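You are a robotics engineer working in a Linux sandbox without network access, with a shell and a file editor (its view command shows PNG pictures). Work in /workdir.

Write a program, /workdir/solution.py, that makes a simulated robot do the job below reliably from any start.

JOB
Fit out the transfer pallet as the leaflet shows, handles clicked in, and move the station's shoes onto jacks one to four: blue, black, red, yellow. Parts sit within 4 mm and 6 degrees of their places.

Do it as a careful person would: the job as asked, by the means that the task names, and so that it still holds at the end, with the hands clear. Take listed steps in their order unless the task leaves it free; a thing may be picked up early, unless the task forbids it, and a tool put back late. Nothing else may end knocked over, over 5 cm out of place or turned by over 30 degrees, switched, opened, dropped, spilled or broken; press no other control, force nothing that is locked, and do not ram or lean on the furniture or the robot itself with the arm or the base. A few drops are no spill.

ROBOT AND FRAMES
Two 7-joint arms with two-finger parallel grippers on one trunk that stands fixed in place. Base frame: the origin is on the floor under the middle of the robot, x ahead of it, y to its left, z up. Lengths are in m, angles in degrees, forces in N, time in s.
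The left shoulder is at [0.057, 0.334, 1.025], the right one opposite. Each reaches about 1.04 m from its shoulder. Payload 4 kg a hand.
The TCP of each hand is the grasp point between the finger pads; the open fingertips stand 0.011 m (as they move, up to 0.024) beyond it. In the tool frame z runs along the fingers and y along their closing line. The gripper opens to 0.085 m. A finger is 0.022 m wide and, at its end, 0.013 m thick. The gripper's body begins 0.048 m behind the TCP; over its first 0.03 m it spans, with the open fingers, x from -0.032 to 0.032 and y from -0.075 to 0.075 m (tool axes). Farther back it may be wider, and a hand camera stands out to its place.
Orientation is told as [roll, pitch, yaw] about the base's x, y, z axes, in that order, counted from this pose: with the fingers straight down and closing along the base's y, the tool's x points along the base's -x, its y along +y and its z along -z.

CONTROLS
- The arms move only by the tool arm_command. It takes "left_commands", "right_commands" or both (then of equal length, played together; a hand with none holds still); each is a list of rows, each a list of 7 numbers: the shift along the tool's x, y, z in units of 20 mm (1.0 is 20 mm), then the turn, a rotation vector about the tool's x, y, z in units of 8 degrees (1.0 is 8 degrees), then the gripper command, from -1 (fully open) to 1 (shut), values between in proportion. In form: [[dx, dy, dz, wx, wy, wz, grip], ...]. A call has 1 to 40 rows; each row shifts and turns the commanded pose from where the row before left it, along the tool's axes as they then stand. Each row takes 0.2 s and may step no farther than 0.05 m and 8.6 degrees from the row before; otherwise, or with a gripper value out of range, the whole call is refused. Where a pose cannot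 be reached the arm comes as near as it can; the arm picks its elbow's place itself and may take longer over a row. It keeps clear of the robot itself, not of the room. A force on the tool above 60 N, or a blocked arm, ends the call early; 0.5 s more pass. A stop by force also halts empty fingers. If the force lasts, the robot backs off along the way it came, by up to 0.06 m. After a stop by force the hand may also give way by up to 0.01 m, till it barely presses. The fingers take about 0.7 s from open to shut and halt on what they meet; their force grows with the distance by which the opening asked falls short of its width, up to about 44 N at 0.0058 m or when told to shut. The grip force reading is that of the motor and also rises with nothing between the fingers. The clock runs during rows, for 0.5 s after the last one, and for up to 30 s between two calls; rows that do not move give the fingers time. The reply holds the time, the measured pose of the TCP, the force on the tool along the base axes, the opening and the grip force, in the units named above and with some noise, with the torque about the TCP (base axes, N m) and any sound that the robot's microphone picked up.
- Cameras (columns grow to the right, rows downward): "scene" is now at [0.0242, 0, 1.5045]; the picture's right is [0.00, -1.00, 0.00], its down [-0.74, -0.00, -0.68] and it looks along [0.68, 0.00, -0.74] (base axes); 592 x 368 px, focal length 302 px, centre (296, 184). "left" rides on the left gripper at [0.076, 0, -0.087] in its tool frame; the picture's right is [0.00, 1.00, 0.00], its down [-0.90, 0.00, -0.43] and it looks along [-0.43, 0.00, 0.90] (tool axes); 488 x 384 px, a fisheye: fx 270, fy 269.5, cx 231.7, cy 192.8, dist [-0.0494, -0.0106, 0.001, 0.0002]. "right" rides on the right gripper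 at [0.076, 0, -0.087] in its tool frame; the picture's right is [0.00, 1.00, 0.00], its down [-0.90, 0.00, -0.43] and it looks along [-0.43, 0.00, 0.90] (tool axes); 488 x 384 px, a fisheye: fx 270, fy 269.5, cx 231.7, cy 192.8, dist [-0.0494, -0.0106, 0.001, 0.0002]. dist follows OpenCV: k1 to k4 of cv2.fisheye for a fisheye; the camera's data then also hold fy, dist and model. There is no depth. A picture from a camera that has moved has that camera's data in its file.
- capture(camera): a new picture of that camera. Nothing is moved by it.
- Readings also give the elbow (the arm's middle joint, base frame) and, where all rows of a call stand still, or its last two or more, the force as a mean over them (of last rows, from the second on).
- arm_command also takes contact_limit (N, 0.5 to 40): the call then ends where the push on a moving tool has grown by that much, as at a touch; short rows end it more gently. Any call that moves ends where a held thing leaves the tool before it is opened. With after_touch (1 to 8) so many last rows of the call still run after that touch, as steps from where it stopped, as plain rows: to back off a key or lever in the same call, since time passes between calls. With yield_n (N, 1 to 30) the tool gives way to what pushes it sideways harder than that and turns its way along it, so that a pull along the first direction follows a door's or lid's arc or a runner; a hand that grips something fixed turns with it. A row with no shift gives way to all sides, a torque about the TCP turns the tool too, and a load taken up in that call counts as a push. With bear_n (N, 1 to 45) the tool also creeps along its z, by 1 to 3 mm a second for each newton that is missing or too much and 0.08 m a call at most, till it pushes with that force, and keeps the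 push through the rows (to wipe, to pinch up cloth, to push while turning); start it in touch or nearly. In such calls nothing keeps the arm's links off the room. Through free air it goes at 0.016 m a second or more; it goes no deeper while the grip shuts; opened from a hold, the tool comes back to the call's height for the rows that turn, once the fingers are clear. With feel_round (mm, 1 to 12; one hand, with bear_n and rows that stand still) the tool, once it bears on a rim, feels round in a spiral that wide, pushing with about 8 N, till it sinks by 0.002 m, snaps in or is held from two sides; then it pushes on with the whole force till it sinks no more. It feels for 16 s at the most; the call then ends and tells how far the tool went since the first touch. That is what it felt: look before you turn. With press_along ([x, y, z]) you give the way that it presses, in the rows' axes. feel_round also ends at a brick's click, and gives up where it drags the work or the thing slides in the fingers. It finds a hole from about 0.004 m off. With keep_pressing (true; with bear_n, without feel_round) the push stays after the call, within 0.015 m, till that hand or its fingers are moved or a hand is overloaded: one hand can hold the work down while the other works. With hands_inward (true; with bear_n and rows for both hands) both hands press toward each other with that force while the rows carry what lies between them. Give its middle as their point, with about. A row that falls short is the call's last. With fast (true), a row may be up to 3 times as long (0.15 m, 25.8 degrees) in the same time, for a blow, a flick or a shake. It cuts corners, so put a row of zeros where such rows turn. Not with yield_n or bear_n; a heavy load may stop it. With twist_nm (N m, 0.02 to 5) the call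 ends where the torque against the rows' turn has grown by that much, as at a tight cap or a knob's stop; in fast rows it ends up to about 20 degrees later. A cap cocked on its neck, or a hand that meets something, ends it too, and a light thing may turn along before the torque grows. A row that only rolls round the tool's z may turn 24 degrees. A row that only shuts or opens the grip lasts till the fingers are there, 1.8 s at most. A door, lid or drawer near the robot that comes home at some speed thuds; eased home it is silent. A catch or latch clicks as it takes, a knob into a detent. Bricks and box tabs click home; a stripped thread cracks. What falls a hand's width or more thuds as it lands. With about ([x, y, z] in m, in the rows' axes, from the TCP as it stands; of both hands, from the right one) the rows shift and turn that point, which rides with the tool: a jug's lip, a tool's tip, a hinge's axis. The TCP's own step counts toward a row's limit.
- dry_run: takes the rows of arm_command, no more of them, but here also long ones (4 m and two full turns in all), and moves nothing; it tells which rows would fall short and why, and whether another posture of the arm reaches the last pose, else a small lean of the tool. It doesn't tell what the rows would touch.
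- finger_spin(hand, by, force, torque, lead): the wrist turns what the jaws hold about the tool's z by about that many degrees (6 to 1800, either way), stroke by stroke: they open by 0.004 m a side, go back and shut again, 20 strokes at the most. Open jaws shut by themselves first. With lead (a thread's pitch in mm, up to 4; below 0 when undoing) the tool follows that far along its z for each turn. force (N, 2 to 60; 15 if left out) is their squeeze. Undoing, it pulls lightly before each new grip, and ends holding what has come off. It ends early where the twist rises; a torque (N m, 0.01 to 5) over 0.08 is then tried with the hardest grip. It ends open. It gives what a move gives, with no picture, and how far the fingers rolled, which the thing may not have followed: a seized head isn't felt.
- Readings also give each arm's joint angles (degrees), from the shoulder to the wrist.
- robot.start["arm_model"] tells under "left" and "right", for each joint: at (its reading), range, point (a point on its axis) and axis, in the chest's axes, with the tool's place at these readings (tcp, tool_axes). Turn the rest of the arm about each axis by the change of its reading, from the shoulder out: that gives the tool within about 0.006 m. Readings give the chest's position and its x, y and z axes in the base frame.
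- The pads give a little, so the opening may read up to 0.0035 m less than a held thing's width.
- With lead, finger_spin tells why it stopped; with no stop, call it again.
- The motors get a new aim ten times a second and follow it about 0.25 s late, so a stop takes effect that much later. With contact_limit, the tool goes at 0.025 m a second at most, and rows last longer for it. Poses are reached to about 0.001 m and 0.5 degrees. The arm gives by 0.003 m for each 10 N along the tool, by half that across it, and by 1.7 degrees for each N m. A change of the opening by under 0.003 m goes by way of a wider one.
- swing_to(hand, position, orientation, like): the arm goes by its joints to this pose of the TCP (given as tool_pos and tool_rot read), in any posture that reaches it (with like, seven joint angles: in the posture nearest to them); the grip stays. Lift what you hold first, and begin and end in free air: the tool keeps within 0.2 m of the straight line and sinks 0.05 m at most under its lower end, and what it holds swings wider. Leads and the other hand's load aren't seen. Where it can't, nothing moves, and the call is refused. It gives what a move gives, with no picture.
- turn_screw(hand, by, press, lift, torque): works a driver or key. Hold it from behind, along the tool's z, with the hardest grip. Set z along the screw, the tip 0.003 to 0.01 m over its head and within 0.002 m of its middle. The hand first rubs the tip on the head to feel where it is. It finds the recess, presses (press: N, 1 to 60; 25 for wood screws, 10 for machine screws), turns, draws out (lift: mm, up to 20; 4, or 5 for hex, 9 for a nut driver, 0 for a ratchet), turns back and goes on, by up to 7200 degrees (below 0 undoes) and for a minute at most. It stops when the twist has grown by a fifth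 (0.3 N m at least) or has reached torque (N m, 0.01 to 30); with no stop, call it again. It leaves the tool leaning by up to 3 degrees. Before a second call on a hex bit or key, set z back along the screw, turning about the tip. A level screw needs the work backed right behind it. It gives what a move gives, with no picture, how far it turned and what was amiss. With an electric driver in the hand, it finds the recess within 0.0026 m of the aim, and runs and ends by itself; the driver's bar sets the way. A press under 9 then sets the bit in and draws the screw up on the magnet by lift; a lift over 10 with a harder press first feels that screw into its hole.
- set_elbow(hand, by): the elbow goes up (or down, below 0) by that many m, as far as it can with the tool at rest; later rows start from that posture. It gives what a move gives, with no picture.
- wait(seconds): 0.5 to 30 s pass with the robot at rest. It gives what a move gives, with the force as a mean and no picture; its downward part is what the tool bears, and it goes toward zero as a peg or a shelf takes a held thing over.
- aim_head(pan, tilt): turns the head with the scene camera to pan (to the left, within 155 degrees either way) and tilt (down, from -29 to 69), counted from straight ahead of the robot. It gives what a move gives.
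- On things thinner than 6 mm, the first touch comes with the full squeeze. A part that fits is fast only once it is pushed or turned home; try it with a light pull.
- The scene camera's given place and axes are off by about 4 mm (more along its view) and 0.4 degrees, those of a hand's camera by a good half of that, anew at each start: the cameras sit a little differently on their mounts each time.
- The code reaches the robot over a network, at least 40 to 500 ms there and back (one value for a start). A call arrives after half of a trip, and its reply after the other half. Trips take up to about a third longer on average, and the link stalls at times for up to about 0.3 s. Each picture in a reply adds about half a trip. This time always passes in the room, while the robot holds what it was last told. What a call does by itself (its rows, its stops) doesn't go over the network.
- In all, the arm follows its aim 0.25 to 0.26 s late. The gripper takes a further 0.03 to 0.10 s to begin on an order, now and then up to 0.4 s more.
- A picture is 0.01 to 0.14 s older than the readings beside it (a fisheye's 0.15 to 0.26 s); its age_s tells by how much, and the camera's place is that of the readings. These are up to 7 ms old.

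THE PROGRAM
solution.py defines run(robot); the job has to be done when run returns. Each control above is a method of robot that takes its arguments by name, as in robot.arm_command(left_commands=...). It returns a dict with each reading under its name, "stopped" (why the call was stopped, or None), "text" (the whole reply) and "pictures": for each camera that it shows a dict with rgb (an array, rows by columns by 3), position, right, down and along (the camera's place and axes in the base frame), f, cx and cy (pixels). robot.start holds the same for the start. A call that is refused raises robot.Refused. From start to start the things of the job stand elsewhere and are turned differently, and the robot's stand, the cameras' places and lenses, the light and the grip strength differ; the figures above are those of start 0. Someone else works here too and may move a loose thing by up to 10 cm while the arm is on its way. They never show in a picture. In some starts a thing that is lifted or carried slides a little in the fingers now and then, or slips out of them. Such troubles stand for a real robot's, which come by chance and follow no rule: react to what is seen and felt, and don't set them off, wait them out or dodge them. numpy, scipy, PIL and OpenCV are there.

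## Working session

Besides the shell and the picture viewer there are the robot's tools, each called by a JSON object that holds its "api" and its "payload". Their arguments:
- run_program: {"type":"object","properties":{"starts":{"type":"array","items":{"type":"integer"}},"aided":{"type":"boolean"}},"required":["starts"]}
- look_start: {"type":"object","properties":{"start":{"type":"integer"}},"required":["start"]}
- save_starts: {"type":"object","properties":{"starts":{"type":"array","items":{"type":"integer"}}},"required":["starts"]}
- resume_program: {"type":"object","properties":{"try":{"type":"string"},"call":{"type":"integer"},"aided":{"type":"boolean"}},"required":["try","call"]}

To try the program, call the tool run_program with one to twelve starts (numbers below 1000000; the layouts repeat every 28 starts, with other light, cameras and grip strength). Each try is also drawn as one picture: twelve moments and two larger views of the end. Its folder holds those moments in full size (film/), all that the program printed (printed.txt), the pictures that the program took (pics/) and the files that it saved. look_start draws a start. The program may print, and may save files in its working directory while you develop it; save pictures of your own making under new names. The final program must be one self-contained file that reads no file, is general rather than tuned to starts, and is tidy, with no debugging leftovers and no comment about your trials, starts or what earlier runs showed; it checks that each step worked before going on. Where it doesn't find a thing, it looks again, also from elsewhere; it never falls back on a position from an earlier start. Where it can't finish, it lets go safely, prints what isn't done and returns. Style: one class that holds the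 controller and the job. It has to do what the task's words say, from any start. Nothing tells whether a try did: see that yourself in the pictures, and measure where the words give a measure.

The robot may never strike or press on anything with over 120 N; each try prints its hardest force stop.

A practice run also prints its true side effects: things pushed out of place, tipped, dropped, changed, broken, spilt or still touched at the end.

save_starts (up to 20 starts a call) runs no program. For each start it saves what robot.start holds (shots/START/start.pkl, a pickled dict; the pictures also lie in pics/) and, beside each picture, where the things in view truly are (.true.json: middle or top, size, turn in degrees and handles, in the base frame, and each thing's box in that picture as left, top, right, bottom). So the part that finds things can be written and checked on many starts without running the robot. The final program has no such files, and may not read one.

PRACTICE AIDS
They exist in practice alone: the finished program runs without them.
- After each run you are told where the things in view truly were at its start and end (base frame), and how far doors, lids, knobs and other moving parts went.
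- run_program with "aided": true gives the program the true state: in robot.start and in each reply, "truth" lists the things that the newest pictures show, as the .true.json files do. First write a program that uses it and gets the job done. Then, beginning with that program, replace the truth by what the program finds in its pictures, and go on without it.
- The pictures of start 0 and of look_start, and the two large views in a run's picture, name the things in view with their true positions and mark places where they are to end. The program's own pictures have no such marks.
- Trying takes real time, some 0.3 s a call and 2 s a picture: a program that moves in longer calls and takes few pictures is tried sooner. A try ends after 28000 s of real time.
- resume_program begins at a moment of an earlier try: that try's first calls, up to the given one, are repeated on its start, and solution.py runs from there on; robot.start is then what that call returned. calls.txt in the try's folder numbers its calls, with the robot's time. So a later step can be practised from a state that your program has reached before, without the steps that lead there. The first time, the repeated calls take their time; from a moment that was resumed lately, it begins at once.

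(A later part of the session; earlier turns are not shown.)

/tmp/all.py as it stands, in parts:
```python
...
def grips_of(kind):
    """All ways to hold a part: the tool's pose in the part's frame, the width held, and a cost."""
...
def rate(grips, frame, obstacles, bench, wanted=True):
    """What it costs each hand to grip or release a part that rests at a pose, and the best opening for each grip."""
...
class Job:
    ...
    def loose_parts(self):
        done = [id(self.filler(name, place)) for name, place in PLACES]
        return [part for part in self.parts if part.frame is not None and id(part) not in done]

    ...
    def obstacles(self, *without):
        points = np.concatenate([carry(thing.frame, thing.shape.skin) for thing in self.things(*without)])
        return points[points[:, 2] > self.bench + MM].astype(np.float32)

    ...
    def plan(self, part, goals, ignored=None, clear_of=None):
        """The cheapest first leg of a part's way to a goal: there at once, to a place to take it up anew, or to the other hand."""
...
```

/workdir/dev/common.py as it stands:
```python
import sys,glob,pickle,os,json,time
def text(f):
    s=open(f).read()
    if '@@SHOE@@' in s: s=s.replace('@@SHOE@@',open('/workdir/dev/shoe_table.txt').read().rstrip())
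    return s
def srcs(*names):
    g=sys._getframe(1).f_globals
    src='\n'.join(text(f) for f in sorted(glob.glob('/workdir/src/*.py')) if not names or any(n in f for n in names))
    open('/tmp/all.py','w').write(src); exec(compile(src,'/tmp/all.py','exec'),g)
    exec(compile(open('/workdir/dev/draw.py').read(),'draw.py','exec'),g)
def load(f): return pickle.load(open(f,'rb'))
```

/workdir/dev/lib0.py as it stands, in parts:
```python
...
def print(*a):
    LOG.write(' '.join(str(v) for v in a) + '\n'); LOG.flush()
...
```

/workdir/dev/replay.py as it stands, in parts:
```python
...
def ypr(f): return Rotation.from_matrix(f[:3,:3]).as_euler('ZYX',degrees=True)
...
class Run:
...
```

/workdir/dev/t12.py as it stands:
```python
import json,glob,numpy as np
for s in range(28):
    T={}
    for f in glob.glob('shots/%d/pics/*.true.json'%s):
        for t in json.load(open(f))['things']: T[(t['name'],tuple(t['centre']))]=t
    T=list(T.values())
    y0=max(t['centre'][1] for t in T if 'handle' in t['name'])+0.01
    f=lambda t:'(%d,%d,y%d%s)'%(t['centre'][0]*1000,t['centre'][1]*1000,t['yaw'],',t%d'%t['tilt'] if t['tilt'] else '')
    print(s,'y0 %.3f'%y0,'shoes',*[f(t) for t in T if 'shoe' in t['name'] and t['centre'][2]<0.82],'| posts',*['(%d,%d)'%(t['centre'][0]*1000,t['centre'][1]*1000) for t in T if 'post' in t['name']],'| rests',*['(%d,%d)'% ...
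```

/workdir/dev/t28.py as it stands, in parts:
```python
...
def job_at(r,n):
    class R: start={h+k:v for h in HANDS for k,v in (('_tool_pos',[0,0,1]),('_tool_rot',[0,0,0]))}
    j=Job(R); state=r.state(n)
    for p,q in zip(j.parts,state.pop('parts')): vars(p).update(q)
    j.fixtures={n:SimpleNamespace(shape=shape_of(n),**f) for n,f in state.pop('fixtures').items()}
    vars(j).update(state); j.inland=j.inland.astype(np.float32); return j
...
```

```bash
cd /workdir; cat dev/build.py dev/trace.py; cat dev/replay.py; cat dev/t28.py; ls dev runs
```

```text
"""build.py            final file
build.py trace [resume=runs/X/stateNNNN.z] [stop=N]"""
import sys,glob,base64; sys.path.insert(0,'/workdir/dev')
from common import text
src='\n'.join(text(f) for f in sorted(glob.glob('/workdir/src/*.py')))
for a in sys.argv[1:]:
    if a.startswith('resume='): src=src.replace('RESUME = None','RESUME = %r'%base64.b64encode(open(a[7:],'rb').read()).decode())
    elif a.startswith('states='):
        import cv2,os
        S=[(cv2.resize(cv2.imread(os.path.dirname(f)+'/pics/000_scene.png')[...,::-1],(12,8),interpolation=cv2.INTER_AREA).tolist(),int(os.path.dirname(f).split('start')[1]),base64.b64encode(open(f,'rb').read()).decode())
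           for k in a[7:].split(',') for f in [sorted(glob.glob('/workdir/runs/%s/state*.z'%k))[0]]]
        src=src.replace('STATES = None','STATES = %r'%S)
    elif a.startswith('stop='): src=src.replace('STOP_AFTER = None','STOP_AFTER = '+a[5:])
    else: src+='\n'+text('/workdir/dev/%s.py'%a)
compile(src,'solution.py','exec')
open('/workdir/solution.py','w').write(src)

import pickle, time, base64, zlib, traceback
np.set_printoptions(precision=1, suppress=True, linewidth=220)
LOG = open('log.txt', 'w')
RESUME = None
STOP_AFTER = None
STATES = None
START = None
SETBACKS, MOST_SETBACKS_DEV = [], 12


def log(*a):
    LOG.write(' '.join(str(v) for v in a) + '\n'); LOG.flush()


def ypr(f):
    return Rotation.from_matrix(f[:3, :3]).as_euler('ZYX', degrees=True)


def vec(v, d=1):
    return '[' + ' '.join('%g' % (round(float(x), d) + 0) for x in v) + ']'


def show(f):
    return vec(f[:3, 3] * 1000, 0) + vec(ypr(f), 0)


def delta(a, b, axes=None):
    R = np.eye(3) if axes is None else axes[:3, :3]
    return vec((b - a)[:3, 3] @ R * 1000) + vec(np.degrees(spin_of(b[:3, :3] @ a[:3, :3].T)) @ R)


class Proxy:
    def __init__(s, robot):
        s.r, s.start, s.Refused, s.n, s.t, s.pic, s.truth = robot, robot.start, robot.Refused, 0, 0, None, None

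    def __getattr__(s, name):
        def call(**k):
            s.n += 1
            rep = getattr(s.r, name)(**k)
            s.t = rep.get('t', s.t)
            if name == 'capture':
                s.pic, s.truth = rep['pictures'][k['camera']], rep.get('truth')
            extra = [l for l in rep['text'].split('\n') if l and not l.startswith(('t:', 'left_', 'right_', 'chest', 'head', 'left joints', 'right joints', 'stops so'))]
            extra = [l for l in extra if 'as much as was asked' not in l]
            if name != 'capture' and extra:
                log('      #%d' % s.n, name, '!', ' / '.join(extra)[:300])
            return rep
        return call


def nameof(shape):
    return next(n for n in ('handle', 'post', 'rest', 'pallet', 'station', 'rack', 'leaflet', 'leather', *SHOE_ORDER) if shape_of(n).corners is shape.corners)


track0 = track


def track(views, shape, start, errors, axes=None):
    seen = track0(views, shape, start, errors, axes)
    mid = pose(shape.middle)
    log('    track', nameof(shape), 'pic', views[0].number, 'm%.2f l%.2f c%.1f' % (seen.match, seen.like, seen.covered),
        'tool' if axes is not None else 'base', delta(start @ mid, seen.frame @ mid, axes), truth_of(nameof(shape), seen.frame @ mid) if axes is None else '')
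    pickle.dump((views[0].number, nameof(shape), start, errors, axes, seen.frame, [(nameof(t.shape), t.frame) for t in JOB.things() if t.shape.corners is not shape.corners or t.frame is not start]), TRACKS); TRACKS.flush()
    return seen


def truth_of(name, mid):
    T = [t for t in JOB.robot.truth or [] if kind_of(name) in t['name']]
    if not T:
        return ''
    t = min(T, key=lambda t: np.linalg.norm(mid[:3, 3] - t['centre']))
    return 'T%s y%g t%s' % (vec((mid[:3, 3] - t['centre']) * 1000), t['yaw'], t['tilt'])


TRACKS, LOOKS = open('tracks.pkl', 'wb'), open('looks.pkl', 'wb')


def wrap(name, describe=None, result=None, indent=1):
    plain = getattr(Job, name)

    def method(self, *a, **k):
        if describe:
            log('  ' * indent + '#%d t%.0f' % (self.robot.n, self.robot.t), name, describe(self, *a, **k))
        T = time.time()
        try:
            r = plain(self, *a, **k)
        except RuntimeError as e:
            if indent == 0:
                log('  SETBACK', e)
                SETBACKS.append(e)
                if len(SETBACKS) > MOST_SETBACKS_DEV:
                    raise KeyboardInterrupt
            raise
        if result:
            log('  ' * indent + '#%d' % self.robot.n, name, '->', result(self, r, *a, **k), '(%.0fs)' % (time.time() - T) if time.time() - T > 3 else '')
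        return r
    setattr(Job, name, method)


def tooldesc(hand, tool):
    z = tool[:3, 2]
    return 'tilt %.0f az %.0f str %.1f' % (np.degrees(np.arccos(np.clip(-z[2], -1, 1))), np.degrees(np.arctan2(z[1], z[0])), strain(hand, tool))


def gdesc(g):
    return 'at %s z %s y %s w %.0f o %.0f' % (vec(carry(g.frame, (0, 0, fingertip(g.width))) * 1000, 0), vec(g.frame[:3, 2]), vec(g.frame[:3, 1]), g.width * 1000, g.opening * 1000)


def senddesc(s, r, hand, poses, **k):
    return '%s n%d %s %s F%s w%.1f %s' % (hand, len(poses), 'ok' if r else 'STOP', vec(s.measured(hand)[:3, 3] * 1000, 1), vec(s.force(hand)), s.width(hand) * 1000, k.get('contact_limit', ''))


def snapshot(s):
    state = {k: v for k, v in vars(s).items() if k not in ('robot', 'reply', 'parts', 'fixtures')}
    state['parts'] = [{k: (getattr(v, 'warp', None) if k == 'seeming' else v) for k, v in vars(p).items() if k != 'shape'} for p in s.parts]
    state['fixtures'] = {n: {k: v for k, v in vars(f).items() if k != 'shape'} for n, f in s.fixtures.items()}
    state['inland'] = s.inland.astype(np.float16)
    state['n'] = s.robot.n
    open('state%04d.z' % s.robot.n, 'wb').write(zlib.compress(pickle.dumps(state)))


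step0, look0 = Job.step, Job.look


def step(s):
    snapshot(s)
    if STOP_AFTER and s.robot.n > STOP_AFTER:
        raise KeyboardInterrupt
    return step0(s)


def look(s, camera):
    v = look0(s, camera)
    v.number = s.robot.n
    pickle.dump((v.number, {k: x for k, x in s.robot.pic.items() if k != 'rgb'}, camera, v.frame, v.gain, dict(s.aim), {h: s.width(h) for h in HANDS},
                 {h: s.reply[h + '_elbow'] for h in HANDS}, [(nameof(t.shape), t.frame) for t in s.things()], s.robot.truth, s.bench), LOOKS); LOOKS.flush()
    return v


Job.step, Job.look = step, look
VERBOSE = False
send0 = Job.send


def send(s, hand, poses, **k):
    r = send0(s, hand, poses, **k)
    if VERBOSE or not r:
        log('      #%d' % s.robot.n, senddesc(s, r, hand, poses, **k))
    return r


Job.send = send
wrap('unwind', lambda s, hand: '%s %s' % (hand, s.reply[hand + '_joint angles']), lambda s, r, hand: s.reply[hand + '_joint angles'], 2)
wrap('sight_load', None, lambda s, r, p: 'hold vs grip ' + delta(inverse(p.grip) @ pose(p.shape.middle), p.hold @ pose(p.shape.middle)) + ' ' + truth_of(p.name, p.frame @ pose(p.shape.middle)), 2)
wrap('survey', lambda s: '', lambda s, r: '\n' + '\n'.join('     %s %s' % (nameof(t.shape), show(t.frame)) for t in s.things()), 0)
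wrap('fetch', lambda s, p, plan: '%s %s cost %.1f ' % (p.name, show(p.frame), plan.cost) + ('%s %s %s' % (plan.hand, gdesc(plan.grip), tooldesc(plan.hand, p.frame @ plan.grip.frame)) if np.isfinite(plan.cost) else ''), None, 0)
wrap('deliver', lambda s, p: p.name, None, 0)
wrap('search', lambda s, p: p.name, lambda s, r, p: ' '.join(q.name for q in s.parts if q.frame is None) + '| ' + (show(p.frame) if p.frame is not None else ''), 0)
wrap('check', lambda s: '', None, 0)
wrap('hand_over', lambda s, p, plan: 'cost %.1f %s' % (plan.cost, gdesc(plan.taking)))
wrap('set_down', lambda s, p, plan: 'cost %.1f %s %s %s' % (plan.cost, plan.target.base, show(plan.target.frame), tooldesc(p.hand, plan.target.frame @ inverse(p.hold))))
wrap('insert', None, lambda s, r, p, seat, *a: '%s %s' % (r, delta(seat, p.frame)), 2)
wrap('lose', lambda s, p: '%s %s' % (p.name, show(p.frame) if p.frame is not None else ''), None, 2)
wrap('abandon', lambda s, p: p.name)
wrap('attach', None, lambda s, r, hand, p, g: 'grip force %s width %.1f' % (s.reply[hand + '_grasp_force'], s.width(hand) * 1000), 2)
refit0 = Job.refit


def refit(s, views, name, errors):
    before = s.fixtures[name].frame
    r = refit0(s, views, name, errors)
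    log('    refit', name, r, delta(before, s.fixtures[name].frame))
    return r


Job.refit = refit


def run(robot):
    global JOB, RESUME, START
    if STATES:
        small = cv2.resize(robot.start['pictures']['scene']['rgb'], (12, 8), interpolation=cv2.INTER_AREA).astype(float)
        _, START, RESUME = min(STATES, key=lambda s: np.abs(small - s[0]).sum())
    proxy = Proxy(robot)
    if 'left_tool_pos' not in robot.start:
        proxy.start = proxy.wait(seconds=0.5)
    JOB = j = Job(proxy)
    if RESUME:
        state = pickle.loads(zlib.decompress(base64.b64decode(RESUME)))
        for p, q in zip(j.parts, state.pop('parts')):
            vars(p).update(q)
            p.seeming = SimpleNamespace(**{**vars(p.shape), 'warp': p.seeming}) if np.shape(p.seeming)[1:] == (3,) else p.shape
        j.fixtures = {n: SimpleNamespace(shape=shape_of(n), **f) for n, f in state.pop('fixtures').items()}
        j.robot.n += state.pop('n')
        vars(j).update(state)
        j.inland = j.inland.astype(np.float32)
        if STATES:
            j.robot.n, j.aim = 0, {h: j.measured(h) for h in HANDS}
    T = time.time()
    try:
        globals().get('experiment', Job.run)(j)
    except KeyboardInterrupt:
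        pass
    except Exception:
        log(traceback.format_exc())
        raise
    log('END calls %d t %.0f real %.0f cpu %.0f' % (j.robot.n, j.robot.t, time.time() - T, time.process_time()))
import sys; sys.path.insert(0,'/workdir/dev')
from common import *
srcs()
from PIL import Image
def loadall(f):
    out=[]
    with open(f,'rb') as h:
        while True:
            try: out.append(pickle.load(h))
            except EOFError: return out
def ypr(f): return Rotation.from_matrix(f[:3,:3]).as_euler('ZYX',degrees=True)
def delta(a,b,axes=None):
    R=np.eye(3) if axes is None else axes[:3,:3]
    return np.r_[(b-a)[:3,3]@R*1000,np.degrees(spin_of(b[:3,:3]@a[:3,:3].T))@R]
class Run:
    def __init__(s,d):
        s.d=d if os.path.exists(d) else glob.glob('/workdir/runs/%s*'%d)[0]; L=loadall(s.d+'/looks.pkl'); s.looks={l[0]:l for l in L}
        pics=sorted([f for f in glob.glob(s.d+'/pics/*.png') if not os.path.basename(f).startswith('000_')],key=lambda f:int(os.path.basename(f).split('_')[0]))[-len(L):]
        s.pics=dict(zip(s.looks,pics)); s.tracks={t[0]:t for t in loadall(s.d+'/tracks.pkl')}
    def view(s,n,things=None):
        _,p,cam,frame,gain,aim,width,elbows,T,truth,bench=s.looks[n]
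        v=develop(dict(p,rgb=np.array(Image.open(s.pics[n]).convert('RGB'))),gain); v.camera,v.frame,v.hands,v.number,v.truth,v.aim,v.width,v.picture=cam,frame,[],n,truth,aim,width,p
        for h,tool in aim.items():
            e=np.array(elbows[h]); v.hands+=[(hand_shape(round(width[h]/MM)),tool),limb(shoulder(h),e),limb(e,backed(tool,WRIST)[:3,3])]
        v.things=[SimpleNamespace(name=a,shape=shape_of(a),frame=f) for a,f in (T if things is None else things)]; v.bench=bench
        return expect(v,v.things)
    def track(s,n):
        _,name,start,errors,axes,result,T=s.tracks[n]; return s.view(n,T),shape_of(name),start,errors,axes,result
    def state(s,n):
        import zlib; return pickle.loads(zlib.decompress(open(s.d+'/state%04d.z'%n,'rb').read()))
def hand_outline(v,im,k):
    h=v.camera
    for f,half in zip(*hand_blocks(round(v.width[h]/MM))):
        if f[2,3]<-0.06: continue
        P=project(v,carry(v.aim[h]@f,np.array(list(product((-1,1),repeat=3)))*half))
        for a in range(8):
            for b in (1,2,4):
                if a&b: cv2.line(im,tuple(((P[a]+.5)*k-.5).astype(int)),tuple(((P[a-b]+.5)*k-.5).astype(int)),(255,80,80),1)
if __name__=='__main__':
    r=Run(sys.argv[1]); ims=[]
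    for n in sys.argv[2:]:
        n=int(n)
        if n in r.tracks:
            v,shape,start,errors,axes,result=r.track(n); im=draw(v,shape,result,k=1.36,full=True)
        else:
            v=r.view(n); im=None
            for t in v.things: im=draw(v,t.shape,t.frame,k=1.36,full=True,im=im)
        cv2.putText(im,str(n),(10,25),0,0.8,(255,255,0),2); ims.append(im)
    save(sheet(ims))
import sys; sys.path.insert(0,'dev')
from replay import *
def job_at(r,n):
    class R: start={h+k:v for h in HANDS for k,v in (('_tool_pos',[0,0,1]),('_tool_rot',[0,0,0]))}
    j=Job(R); state=r.state(n)
    for p,q in zip(j.parts,state.pop('parts')): vars(p).update(q)
    j.fixtures={n:SimpleNamespace(shape=shape_of(n),**f) for n,f in state.pop('fixtures').items()}
    vars(j).update(state); j.inland=j.inland.astype(np.float32); return j
if __name__=='__main__':
    j=job_at(Run('013'),565)
    for p in j.parts: print(p.name,(p.frame[:3,3]*1000).round(),ypr(p.frame).round())
dev:
build.py
common.py
draw.py
e1.py
e2.py
e3.py
e4.py
fitshoe.py
fitshoe2.py
fitshoe3.py
geo.py
hull.py
hullviews.pkl
lib0.py
mount0_left.pkl
mount0_right.pkl
regr.py
replay.py
s1.py
shoe0.py
shoe_table.txt
shoe_table0.txt
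show.py
t1.py
t10.py
t11.py
t12.py
t13.py
t14.py
t15.py
t16.py
t17.py
t18.py
t19.py
t2.py
t20.py
t21.py
t22.py
t23.py
t24.py
t25.py
t26.py
t27.py
t28.py
t29.py
t3.py
t30.py
t31.py
t32.py
t33.py
t34.py
t4.py
t5.py
t6.py
t7.py
t8.py
t9.py
trace.py
world1.pkl
world11.pkl
world14.pkl
world2.pkl
world3.pkl
world8.pkl
x1.py
x2.py
x3.py

runs:
002_start1
004_start0
005_start0
006_start0
007_start0
010_start1
010_start11
010_start14
010_start2
010_start3
010_start8
011_start2
012_start2
013_start2
014_start2
015_start2
016_start12
016_start19
016_start2
016_start27
016_start8
016_start9
017_start12
017_start2
017_start27
017_start9
```

```bash
cd /workdir; cat dev/x3.py; cat dev/common.py; cat dev/t34.py; cat dev/t18.py; python3 dev/t12.py
```

```text
def make_grip(shape, point, axis, angle, skew=0, depth=18, flip=False, slack=0.026):
    closing = {'x': turn('z', 90), 'y': np.eye(3), 'z': turn('x', 90)}
    tips = pose(np.multiply(point, MM), closing[axis] @ turn('YX', angle, skew)) @ pose((0, 0, depth * MM))
    pts = carry(inverse(tips), shape.skin)
    between = pts[(np.abs(pts[:, 0]) < 0.011) & (pts[:, 2] < 0) & (pts[:, 2] > -0.036), 1]
    width, middle = np.ptp(between), (between.max() + between.min()) / 2
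    tool = tips @ pose((0, middle, -fingertip(width)))
    return SimpleNamespace(frame=tool @ pose(rotation=turn('z', 180 * flip)), width=width, opening=min(width + slack, WIDEST))


def pick(j, hand, part, *a, **k):
    gs = [make_grip(part.shape, *a, flip=f, **k) for f in (0, 1)]
    g = min(gs, key=lambda g: strain(hand, part.frame @ g.frame))
    log('PICK', part.name, a, k, 'w %.1f' % (g.width * 1000), tooldesc(hand, part.frame @ g.frame))
    j.fetch(part, SimpleNamespace(cost=0, hand=hand, grip=g))
    return g


def truth_now(j, part, note):
    j.look(part.hand)
    log('   TRUTH', note, 'model tilt %.1f' % np.degrees(np.arccos(part.frame[2, 2].clip(-1, 1))), 'yaw %.1f' % heading(part.frame), truth_of(part.name, part.frame @ pose(part.shape.middle)))


def feel_trials(j, part, target, settings, offsets):
    hand = part.hand
    hover = UP * (target.depth + 0.015)
    j.travel(hand, shifted(target.frame, hover) @ inverse(part.hold))
    for setting, off in product(settings, offsets):
        seat = j.line_up(part, target, hover)
        tool = shifted(seat, np.r_[off, 0] * MM) @ inverse(part.hold)
        j.glide(hand, shifted(tool, UP * (target.depth + 0.006)), stride=0.004)
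        j.set_aim(hand, j.measured(hand))
        j.send(hand, through(j.aim[hand], shifted(tool, UP * (target.depth + 0.003)), shifted(tool, -UP * 0.008), stride=0.0015), contact_limit=3)
        at = delta(seat, j.measured(hand) @ part.hold)
        if j.height_over(part, seat) > target.depth - 0.006:
            t0 = j.robot.t
            j.send(hand, j.aim[hand][None], press_along=(-UP @ j.aim[hand][:3, :3]).tolist(), **setting)
            j.set_aim(hand, j.measured(hand))
            log('TRIAL', setting, off, 'touch', at, 'end', delta(seat, part.frame), '%.0fs' % (j.robot.t - t0), str(j.reply['stopped'])[:50])
        else:
            log('TRIAL', setting, off, 'touch', at, 'direct')
        truth_now(j, part, 'down')
        j.glide(hand, shifted(j.aim[hand], UP * (hover[2] - j.height_over(part, seat))), stride=0.005)


SETTINGS = [dict(bear_n=3, feel_round=5), dict(bear_n=5, feel_round=5, yield_n=30), dict(bear_n=5, feel_round=5), dict(bear_n=8, feel_round=5, yield_n=30)]


def exp_post(j, hand):
    part = max((p for p in j.parts if p.kind == 'post'), key=lambda p: p.frame[1, 3])
    place = PLACES[2][1]
    opts = [(a, f, s) for a in (150, 210) for f in (0, 1) for s in (0, 1)]
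    def cost(o):
        g = make_grip(part.shape, (0, 0, 47), 'y', o[0], depth=10, flip=o[1])
        return strain(hand, part.frame @ g.frame) + strain(hand, j.goals(part, place)[o[2]].frame @ g.frame)
    a, f, s = min(opts, key=cost)
    j.fetch(part, SimpleNamespace(cost=0, hand=hand, grip=make_grip(part.shape, (0, 0, 47), 'y', a, depth=10, flip=f)))
    target = j.goals(part, place)[s]
    try:
        feel_trials(j, part, target, SETTINGS, ((3, 0), (-3, 0), (0, 3), (2.5, -2.5)))
    except RuntimeError as e:
        log('ERR', e)
    j.abandon(part)


def exp_handle(j):
    part = min((p for p in j.parts if p.kind == 'handle'), key=lambda p: p.frame[1, 3])
    place, hand = PLACES[1][1], 'right'
    opts = [(a, f, s) for a in (130, 230) for f in (0, 1) for s in (0, 1)]
    def gr(o):
        return make_grip(part.shape, (-25 if o[0] < 180 else 25, 0, 53.5), 'y', o[0], depth=8, flip=o[1])
    a = min(opts, key=lambda o: strain(hand, part.frame @ gr(o).frame) + strain(hand, j.goals(part, place)[o[2]].frame @ gr(o).frame) + 9 * ((part.frame @ gr(o).frame)[1, 2] < 0))
    j.fetch(part, SimpleNamespace(cost=0, hand=hand, grip=gr(a)))
    target = j.goals(part, place)[a[2]]
    log('at place', tooldesc(hand, target.frame @ gr(a).frame))
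    try:
        feel_trials(j, part, target, SETTINGS[:3], ((2.5, 0), (-2.5, 0), (0, 2.5), (-2, -2)))
    except RuntimeError as e:
        log('ERR', e)
    j.set_down(part, SimpleNamespace(cost=0, target=target, release=0.04))


def exp_shoes(j):
    station = j.fixtures['station'].frame
    part = max((p for p in j.parts if p.kind == 'shoe' and p.frame[2, 2] > 0.99), key=lambda p: p.frame[1, 3])
    jack = min(JACKS, key=lambda k: apart(station @ k, part.frame)[0])
    target = SimpleNamespace(frame=station @ jack, local=jack, base='station', depth=0.018)
    for x, z, skew in ((-32, 64, 0), (-42, 64, 0), (-20, 64, 0), (-8, 66, 0), (-32, 64, 14), (-32, 52, 0)):
        try:
            g = pick(j, 'left', part, (x, 0, z), 'y', 150, skew=skew)
            j.glide('left', shifted(j.aim['left'], UP * 0.08), stride=0.02)
            j.glide('left', shifted(j.aim['left'], (-0.1, 0.1, 0)), stride=0.035)
            j.robot.wait(seconds=5)
            truth_now(j, part, 'carried')
            j.sight_load(part)
            feel_trials(j, part, target, SETTINGS[1:2], ((4, 0), (0, 4)))
            j.set_down(part, SimpleNamespace(cost=0, target=target, release=g.opening))
            log('   TRUTH placed', truth_of(part.name, target.frame @ pose(part.shape.middle)))
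        except RuntimeError as e:
            log('ERR', e)
            if part.hand:
                j.set_down(part, SimpleNamespace(cost=0, target=target, release=g.opening))
        if part.frame is None:
            j.search(part)


def exp_lying(j):
    part = [p for p in j.parts if p.name == 'red'][0]
    for x, z, depth in ((-96, 68, 18), (-96, 68, 10), (-85, 68, 18), (-30, 40, 14), (-18, 40, 14), (-96, 68, 24)):
        try:
            rest = part.frame
            angle = min(range(0, 360, 5), key=lambda a: (rest @ make_grip(part.shape, (x, 0, z), 'z', a, depth=depth).frame)[2, 2] - 0.35 * (rest @ make_grip(part.shape, (x, 0, z), 'z', a, depth=depth).frame)[0, 2])
            while carry(rest @ make_grip(part.shape, (x, 0, z), 'z', angle, depth=depth).frame, hand_shape(60).skin)[:, 2].min() < j.bench + 0.002:
                depth -= 1
            g = pick(j, 'left', part, (x, 0, z), 'z', angle, depth=depth)
            truth_now(j, part, 'lifted')
            j.glide('left', shifted(j.aim['left'], UP * 0.03), stride=0.02)
            j.robot.wait(seconds=5)
            truth_now(j, part, 'later')
            j.sight_load(part)
            j.glide('left', shifted(j.aim['left'], -UP * 0.06), stride=0.003)
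            j.lose(part)
            j.set_opening('left', g.opening)
            j.back_off('left')
        except RuntimeError as e:
            log('ERR', e)
        if part.frame is None:
            part.hunch = rest
            j.search(part)


def experiment(j):
    for f in {27: [lambda j: exp_post(j, 'left'), exp_lying], 9: [exp_shoes, exp_lying], 2: [exp_shoes], 12: [exp_handle, lambda j: exp_post(j, 'left')]}[START]:
        try:
            f(j)
        except RuntimeError as e:
            log('ERR', e)
import sys,glob,pickle,os,json,time
def text(f):
    s=open(f).read()
    if '@@SHOE@@' in s: s=s.replace('@@SHOE@@',open('/workdir/dev/shoe_table.txt').read().rstrip())
    return s
def srcs(*names):
    g=sys._getframe(1).f_globals
    src='\n'.join(text(f) for f in sorted(glob.glob('/workdir/src/*.py')) if not names or any(n in f for n in names))
    open('/tmp/all.py','w').write(src); exec(compile(src,'/tmp/all.py','exec'),g)
    exec(compile(open('/workdir/dev/draw.py').read(),'draw.py','exec'),g)
def load(f): return pickle.load(open(f,'rb'))
from t28 import *
ims=[]
for name,ns in (('016_start8',(519,528)),('016_start27',(183,192))):
    r=Run(name)
    for n in ns:
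        n=min(r.looks,key=lambda k:abs(k-n)); v=r.view(n); ims.append(cv2.resize(rgb(v),None,fx=1.36,fy=1.36))
save(sheet(ims))
for name,n,which in (('016_start8',531,'red'),('016_start27',269,'post')):
    j=job_at(Run(name),n)
    for p in j.parts:
        if p.name==which and p in j.loose_parts():
            c=grips_of(p.kind); costs,op=rate(c,p.frame,j.obstacles(p),j.bench)
            print(name,p.name,(p.frame[:3,3]*1000).round(),ypr(p.frame).round(),'grips',len(c.frames),'feasible',np.isfinite(costs).sum(1),'min',(costs+c.costs).min(1),'aside',j.plan(p,[],clear_of=p.frame[None,:3,3]).cost)
import sys; sys.path.insert(0,'dev')
from t16 import *
def desc(hand,tool):
    z=tool[:3,2]; return 'tilt %.0f az %.0f str %.1f'%(np.degrees(np.arccos(-z[2])),np.degrees(np.arctan2(z[1],z[0])),strain(hand,tool))
def gdesc(g): return 'at %s z %s w %.0f o %.0f'%((carry(g.frame,(0,0,fingertip(g.width)))*1000).round(),g.frame[:3,2].round(1),g.width*1000,g.opening*1000)
def dry(j,verbose=True):
    out=[]; total=0
    for _ in range(60):
        T=time.time()
        held=[p for p in j.parts if p.hand]
        if held:
            p=held[0]; goals,clear=p.errand; p.moves+=0.5; plan=j.plan(p,goals if p.moves<MOST_MOVES else [],clear_of=clear)
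            if not np.isfinite(plan.cost): out.append('%s ABANDON'%p.name); p.hand=None; p.frame=p.last; p.moves=99; continue
            if plan.taking:
                if verbose: print('      hand-over cost %.1f'%plan.cost,gdesc(plan.taking),'|',desc(p.hand,plan.target@inverse(p.hold)),'|',desc(OTHER[p.hand],plan.target@plan.taking.frame),'%.1fs'%(time.time()-T))
                p.hand=OTHER[p.hand]; p.hold=inverse(plan.taking.frame); p.width=plan.taking.width; p.frame=plan.target; out.append('H')
            else:
                if verbose: print('      put on',plan.target.base,plan.target.frame[:3,3],'cost %.1f'%plan.cost,desc(p.hand,plan.target.frame@inverse(p.hold)),'rel %.0f'%(plan.release*1000),'%.1fs'%(time.time()-T))
                p.hand=None; p.frame=plan.target.frame; p.clicked=True; out.append({'pallet':'.','station':'S',None:'B'}[plan.target.base])
        elif pairs:=j.next_pairs():
            p,plan=j.choose(pairs); p.moves+=1
            if not np.isfinite(plan.cost): out.append(' %s NOPLAN'%p.name); p.moves=99; print(p.name,'NO PLAN',p.frame[:3,3]); continue
            if verbose: print(p.name,p.frame[:3,3],plan.hand,'cost %.1f'%plan.cost,gdesc(plan.grip),desc(plan.hand,p.frame@plan.grip.frame),'%.1fs'%(time.time()-T))
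            p.last=p.frame; p.hand=plan.hand; p.hold=inverse(plan.grip.frame); p.width=plan.grip.width; out.append(' %s%s%.0f'%(p.name[:3],plan.hand[0].upper(),plan.cost))
        else: break
    return ''.join(out)
if __name__=='__main__':
    for s in sys.argv[1:]: print(s,dry(world(int(s),False)))
0 y0 -0.195 shoes (811,449,y-136,t79) | posts (593,455) (593,280) (593,210) (593,140) | rests (525,-123) (554,344) (544,-376) (527,104)
1 y0 -0.245 shoes (763,381,y-104,t26) | posts (545,230) (670,437) (551,411) (593,90) | rests (551,-88) (539,-216) (546,-385) (555,-51)
2 y0 -0.345 shoes (749,283,y-64,t81) | posts (658,333) (569,284) (550,117) (552,-102) | rests (633,-122) (523,-345) (633,-288) (548,-392)
3 y0 -0.245 shoes (825,425,y20,t32) | posts (593,300) (593,230) (610,429) (593,90) | rests (638,-160) (531,183) (549,-337) (527,30)
4 y0 -0.195 shoes (840,507,y164,t79) | posts (593,350) (593,280) (593,210) (586,418) | rests (629,12) (532,-66) (535,-360) (556,-116)
5 y0 -0.295 shoes (786,393,y43,t89) | posts (593,250) (593,180) (593,110) (626,329) | rests (551,-58) (554,-491) (526,-6) (524,-316)
6 y0 -0.245 shoes (769,392,y-167,t32) | posts (543,313) (593,230) (639,396) (543,77) | rests (541,-193) (542,-53) (537,-296) (640,-335)
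7 y0 -0.245 shoes (839,429,y-51,t78) | posts (593,300) (695,436) (593,160) (593,90) | rests (644,227) (526,42) (527,115) (520,-239)
8 y0 -0.245 shoes (813,433,y167,t79) (545,212,y-101,t32) | posts (658,315) (639,422) (539,-51) (539,43) | rests (640,-71) (637,-251) (636,97) (655,-2)
9 y0 -0.195 shoes (765,501,y1,t78) | posts (532,337) (558,448) (653,470) (549,124) | rests (522,29) (712,44) (630,78) (546,-388)
10 y0 -0.245 shoes (740,449,y52,t89) | posts (593,300) (642,454) (593,160) (593,90) | rests (550,-43) (635,-219) (524,137) (575,-478)
11 y0 -0.245 shoes | posts (551,290) (571,415) (738,436) (541,18) | rests (631,264) (530,-272) (633,31) (630,-304)
12 y0 -0.245 shoes | posts (657,446) (553,237) (593,160) (593,90) | rests (560,-43) (633,-108) (640,-238) (549,10)
13 y0 -0.245 shoes (735,373,y-52,t81) | posts (570,355) (537,238) (593,160) (532,-234) | rests (631,-213) (552,51) (527,-8) (639,54)
14 y0 -0.245 shoes (617,388,y-159,t32) | posts (593,300) (548,228) (593,160) (593,90) | rests (543,-79) (536,3) (552,-190) (535,-322)
15 y0 -0.245 shoes (699,381,y-177,t32) | posts (551,275) (554,170) (536,-92) (630,73) | rests (525,-4) (542,-251) (634,-226) (552,-192)
16 y0 -0.245 shoes (841,435,y-63,t78) | posts (581,438) (554,268) (546,55) (634,41) | rests (542,-281) (638,-78) (529,165) (536,-355)
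17 y0 -0.195 shoes | posts (593,350) (567,433) (593,210) (553,-51) | rests (634,290) (546,70) (542,-288) (630,12)
18 y0 -0.245 shoes | posts (705,417) (593,230) (593,160) (593,90) | rests (643,-35) (558,23) (551,-150) (618,-519)
19 y0 -0.295 shoes (734,349,y-48,t7) | posts (565,367) (532,196) (593,110) (593,40) | rests (527,-12) (532,-61) (629,-89) (517,-302)
20 y0 -0.145 shoes | posts (548,395) (593,330) (543,237) (637,84) | rests (544,-142) (534,70) (639,-131) (544,-250)
21 y0 -0.245 shoes (726,402,y-171,t32) | posts (552,228) (604,365) (593,160) (593,90) | rests (531,58) (540,-189) (636,-37) (634,-324)
22 y0 -0.345 shoes (759,364,y15,t78) | posts (637,323) (548,112) (555,329) (593,-10) | rests (546,-79) (516,-182) (515,-15) (533,35)
23 y0 -0.295 shoes (693,365,y-179,t32) | posts (566,356) (593,180) (636,246) (551,6) | rests (548,-140) (634,-324) (551,-357) (552,-231)
24 y0 -0.195 shoes (772,445,y172,t32) | posts (544,60) (559,467) (541,222) (593,140) | rests (547,-34) (634,-244) (551,-288) (527,-197)
25 y0 -0.245 shoes | posts (542,260) (629,439) (593,160) (593,90) | rests (629,-100) (636,-246) (535,91) (523,34)
26 y0 -0.345 shoes (745,284,y-146,t26) | posts (629,342) (548,271) (593,60) (593,-10) | rests (519,-82) (528,-334) (646,-451) (545,-204)
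27 y0 -0.145 shoes (712,546,y-1,t78) | posts (575,459) (593,330) (593,260) (548,136) | rests (529,259) (541,2) (639,-112) (556,-165)
```

View /workdir/start0/pics/000_scene.png

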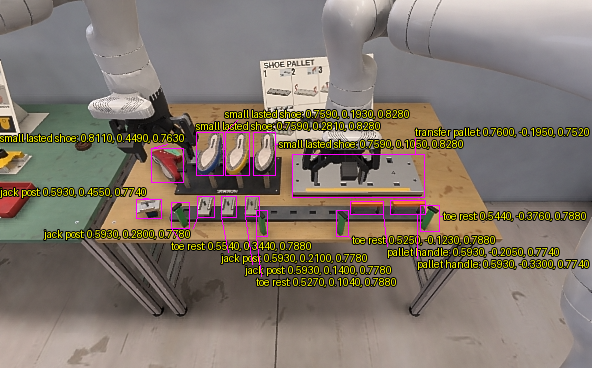

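```bash
cd /workdir; grep -h END runs/01[67]*/log.txt; nproc; free -g | head -2; cat > dev/t34.py <<'EOF'
from t28 import *
for name,n,which in (('016_start8',531,'red'),('016_start27',269,'post')):
    j=job_at(Run(name),n)
    ids=[id(p) for p in j.loose_parts()]
    for p in j.parts:
        if p.name==which and id(p) in ids:
            T=time.time(); c=grips_of(p.kind); t1=time.time()-T; T=time.time(); costs,op=rate(c,p.frame,j.obstacles(p),j.bench); t2=time.time()-T
            print(name,p.name,(p.frame[:3,3]*1000).round(),ypr(p.frame).round(),'grips',len(c.frames),'%.1fs %.1fs'%(t1,t2),'feasible',np.isfinite(costs).sum(1),'min',(costs+c.costs).min(1),'aside',j.plan(p,[],clear_of=p.frame[None,:3,3]).cost)
EOF
cd dev; python3 t34.py; cat shoe_table.txt; cat draw.py
```

```text
END calls 557 t 1093 real 1358 cpu 266
END calls 1285 t 3019 real 3421 cpu 1162
END calls 694 t 1417 real 1803 cpu 404
END calls 425 t 838 real 1263 cpu 327
END calls 657 t 1260 real 1595 cpu 394
END calls 727 t 1470 real 1858 cpu 383
END calls 180 t 404 real 380 cpu 22
END calls 194 t 343 real 332 cpu 30
END calls 318 t 598 real 581 cpu 136
END calls 552 t 918 real 783 cpu 91
2
               total        used        free      shared  buff/cache   available
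Mem:               3           0           3           0           0           3
016_start27 post [804. -12. 760.] [-1. 54. -1.] grips 678 1.0s 0.7s feasible [6 6] min [1.88 1.81] aside inf
    [-148.3, 7.8, 75.5, 9.8, 75, 11.1, 68.7, 11.3, 63.6, 10.9, 60, 9.7, 59.5, 6.7, 4.7, 3.7, 4.1, 4.9, 5.8],
    [-145.6, 7.7, 77.8, 16.8, 76.4, 18.1, 69.8, 18, 62.6, 15.7, 56.8, 12.3, 56.1, 6.9, -2.2, -3.5, -2.5, 0.5, 3.3],
    [-139.5, 7.1, 80.3, 22.3, 78.2, 24.8, 70.8, 24.4, 61.6, 19.5, 53.8, 13.7, 53.9, 6.6, -8.5, -11.4, -9.5, -4.2, 0.7],
    [-130.9, 12.9, 82.7, 26.4, 80.5, 29.1, 72, 27.6, 61.7, 21.5, 53, 14.1, 52.5, -0.2, -13.6, -17.7, -14.4, -8.2, -1],
    [-118.6, 17.5, 84.7, 29.3, 82.8, 32.8, 74.1, 30.3, 61.5, 23, 52, 13.8, 51.5, -7.2, -19.3, -24.1, -20.2, -12.5, -3.1],
    [-104.1, 20, 85.9, 30.2, 84.5, 34.8, 75.2, 31.5, 61.5, 23.3, 52.2, 13.1, 50.8, -13.2, -23.5, -28.9, -24.8, -15.9, -5.6],
    [-89.7, 19.9, 85.7, 29.5, 84.6, 34.2, 74.8, 30.8, 60.2, 21.4, 50.5, 11.3, 48.9, -16.1, -25.8, -30.9, -27.3, -17.3, -6.9],
    [-75.3, 18, 84.8, 27.1, 83.6, 31.4, 73.4, 27.6, 56.9, 19.2, 46, 10.1, 42.3, -16.7, -26, -30.6, -26.4, -17.4, -7.7],
    [-61.7, 13, 83.2, 21.7, 82.7, 25.9, 70.9, 23.1, 51.6, 15.8, 33.9, 8.9, 25.1, -14.6, -23.9, -28.7, -24.7, -16.3, -8.5],
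    [-52.5, 9.3, 81.9, 16.8, 81.4, 21.4, 69.6, 19.6, 47.3, 12.8, 22.1, 10.3, 4, -12.4, -21.7, -26.5, -22.8, -14.2, -11.2],
    [-44.2, 7.4, 80.7, 14.8, 80.5, 19.2, 68.3, 18.2, 46.2, 11, 19.2, 8.7, 0, -10.9, -20.6, -24.9, -21.6, -12.2, -9.6],
    [-30.3, 7.4, 79.9, 15, 79.7, 18.5, 68.1, 18.3, 47.1, 12.3, 25.4, 8.6, 0, -9.4, -18.9, -22.5, -20.4, -12.6, -8.9],
    [-15.5, 9.2, 81, 17.6, 80.7, 20, 68.1, 20, 51.2, 14.6, 33.9, 8.7, 0, -9.7, -19, -22, -21.1, -14.8, -8.9],
    [-0.8, 9.7, 82, 19.1, 81.5, 21.4, 68.2, 21.4, 54.2, 17.2, 41.7, 8.8, 0, -9.4, -19.1, -22.4, -22.2, -17.3, -9.1],
    [8.9, 7.4, 82, 18.5, 81.5, 20.6, 68.2, 20.5, 54.2, 16.5, 42.3, 8.7, 0, -7.1, -18.3, -21.4, -21.2, -16.7, -9.1],
    [17.2, 3.8, 82.2, 16.7, 81.5, 18.4, 68.2, 17.8, 53.3, 14.1, 38.1, 8.9, 0, -3.9, -16.4, -18.6, -18.2, -14.1, -9.3],
    [24.6, 0.3, 82.5, 12.9, 81.6, 14.7, 68.3, 13.8, 51.3, 10.5, 34.2, 5.2, 0, -0.3, -12.7, -14.6, -13.7, -10.8, -5.7],
    [28.3, 0.3, 82, 8, 81.7, 9.2, 68.4, 8.5, 50.4, 5.5, 32.4, 1.3, 22.7, -0.3, -7.6, -8.8, -8.4, -5.8, -2],
    [31.2, 0.3, 80.3, 1.8, 80.2, 2, 68.5, 1.7, 49.5, 1, 34.6, 0.5, 33.7, -0.3, -1.3, -1.5, -1.9, -1, -0.5]np.set_printoptions(precision=2,suppress=True,linewidth=200)
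def draw(v,shape,frame,k=3,reach=3,full=False,im=None):
    m=edge_matches(v,shape,frame,reach)
    px=project(v,carry(frame,shape.vertices)); lo=np.maximum(px.min(0)-12,0).astype(int); hi=np.maximum((px.max(0)+12).astype(int),lo+4)
    lo=np.minimum(lo,np.array(v.image.shape[1::-1])-4)
    if full: lo=np.zeros(2,int); hi=np.array([9999,9999])
    if im is None: im=cv2.resize(np.clip(v.image,0,255).astype(np.uint8)[lo[1]:hi[1],lo[0]:hi[0]],None,fx=k,fy=k,interpolation=cv2.INTER_CUBIC)
    if m:
        for p,w in zip(project(v,m.points),m.weight):
            cv2.circle(im,tuple(((p-lo+0.5)*k-0.5).round().astype(int)),1 if k>1.2 else 0,(0,255,255) if w>0.3 else (255,0,255),-1)
    return im
def sheet(ims,W=1800):
    rows=[[]]
    for i in ims:
        i=i[:,:W]
        if sum(a.shape[1] for a in rows[-1])+i.shape[1]>W: rows.append([])
        rows[-1].append(i)
    out=[]
    for r in rows:
        h=max(a.shape[0] for a in r); a=np.hstack([np.pad(a,((0,h-a.shape[0]),(0,0),(0,0))) for a in r]); out.append(np.pad(a,((0,0),(0,W-a.shape[1]),(0,0))))
    return np.vstack(out)
def save(im,n='a'): cv2.imwrite('/workdir/view/%s.png'%n,im[...,::-1])

def rawview(p,gain=np.ones(3,np.float32)):
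    v=develop(p,gain); v.camera=h=p['camera']
    cam=pose(p['position'],Rotation.from_matrix(np.array([p['right'],p['down'],p['along']]).T).as_matrix())
    tools=dict(p['measured'])
    if h in tools:
        t=cam@inverse(CAMERA); t[:3,3]=(t[:3,3]+tools[h][:3,3])/2; tools[h]=t; cam=t@CAMERA
    v.frame=v.raw=cam; v.hands=[(hand_shape(round(p['width'][a]*1000)),tools[a]) for a in tools]; v.truth=p.get('truth'); return v
PAL=np.array([(160,130,92),(60,0,60),(255,0,0),(255,128,0),(255,255,0),(0,160,0),(120,255,200),(0,0,255),(0,0,0),(70,70,90),(200,200,220),(128,128,128),(255,255,255)],np.float32)
def classes(v):
    c=v.colours[:13].astype(np.float32).copy(); c[1]=110; c[11]*=0.9; c[8]*=1.02; return PAL[c.argmax(0)].astype(np.uint8)
def rgb(v): return np.clip(v.image,0,255).astype(np.uint8)
```

```bash
cd /workdir; grep -n -E "fetch|SETBACK|search ->|lose" runs/016_start8/log.txt | tail -32 | cut -c1-170 | head -16; ls runs/016_start8/state* | tail -22 | xargs -n1 basename | tr '\n' ' '; cat runs/016_start8/printed.txt | tail -5; ls runs/016_start8
```

```text
285:#559 search -> | [785 360 802][103 7 -113] (19s)
286:#559 t1058 fetch red [785 360 802][103 7 -113] cost inf 
287:    #559 t1058 lose red [785 360 802][103 7 -113]
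288:  SETBACK no grip gets the red on its way
290:#573 search -> | [785 360 801][103 6 -113] (21s)
291:#573 t1086 fetch red [785 360 801][103 6 -113] cost inf 
292:    #573 t1086 lose red [785 360 801][103 6 -113]
293:  SETBACK no grip gets the red on its way
295:#587 search -> | [785 359 802][102 7 -113] (18s)
296:#587 t1116 fetch red [785 359 802][102 7 -113] cost inf 
297:    #587 t1116 lose red [785 359 802][102 7 -113]
298:  SETBACK no grip gets the red on its way
300:#601 search -> | [785 360 801][103 7 -112] (21s)
301:#601 t1146 fetch red [785 360 801][103 7 -112] cost inf 
302:    #601 t1146 lose red [785 360 801][103 7 -112]
303:  SETBACK no grip gets the red on its way
state0379.z state0390.z state0404.z state0414.z state0429.z state0440.z state0456.z state0467.z state0483.z state0499.z state0515.z state0516.z state0531.z state0545.z state0559.z state0573.z state0587.z state0601.z state0615.z state0629.z state0643.z state0657.z Setback: no grip gets the red on its way
Setback: no grip gets the red on its way
Setback: no grip gets the red on its way
Setback: no grip gets the red on its way
Setback: no grip gets the red on its way
calls.txt
film
film.png
log.txt
looks.pkl
pics
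printed.txt
solution.py
state0054.z
state0070.z
state0079.z
state0095.z
state0109.z
state0124.z
state0135.z
state0151.z
state0161.z
state0175.z
state0184.z
state0200.z
state0210.z
state0223.z
state0238.z
state0252.z
state0261.z
state0277.z
state0287.z
state0302.z
state0311.z
state0325.z
state0334.z
state0348.z
state0349.z
state0364.z
state0379.z
state0390.z
state0404.z
state0414.z
state0429.z
state0440.z
state0456.z
state0467.z
state0483.z
state0499.z
state0515.z
state0516.z
state0531.z
state0545.z
state0559.z
state0573.z
state0587.z
state0601.z
state0615.z
state0629.z
state0643.z
state0657.z
tracks.pkl
```

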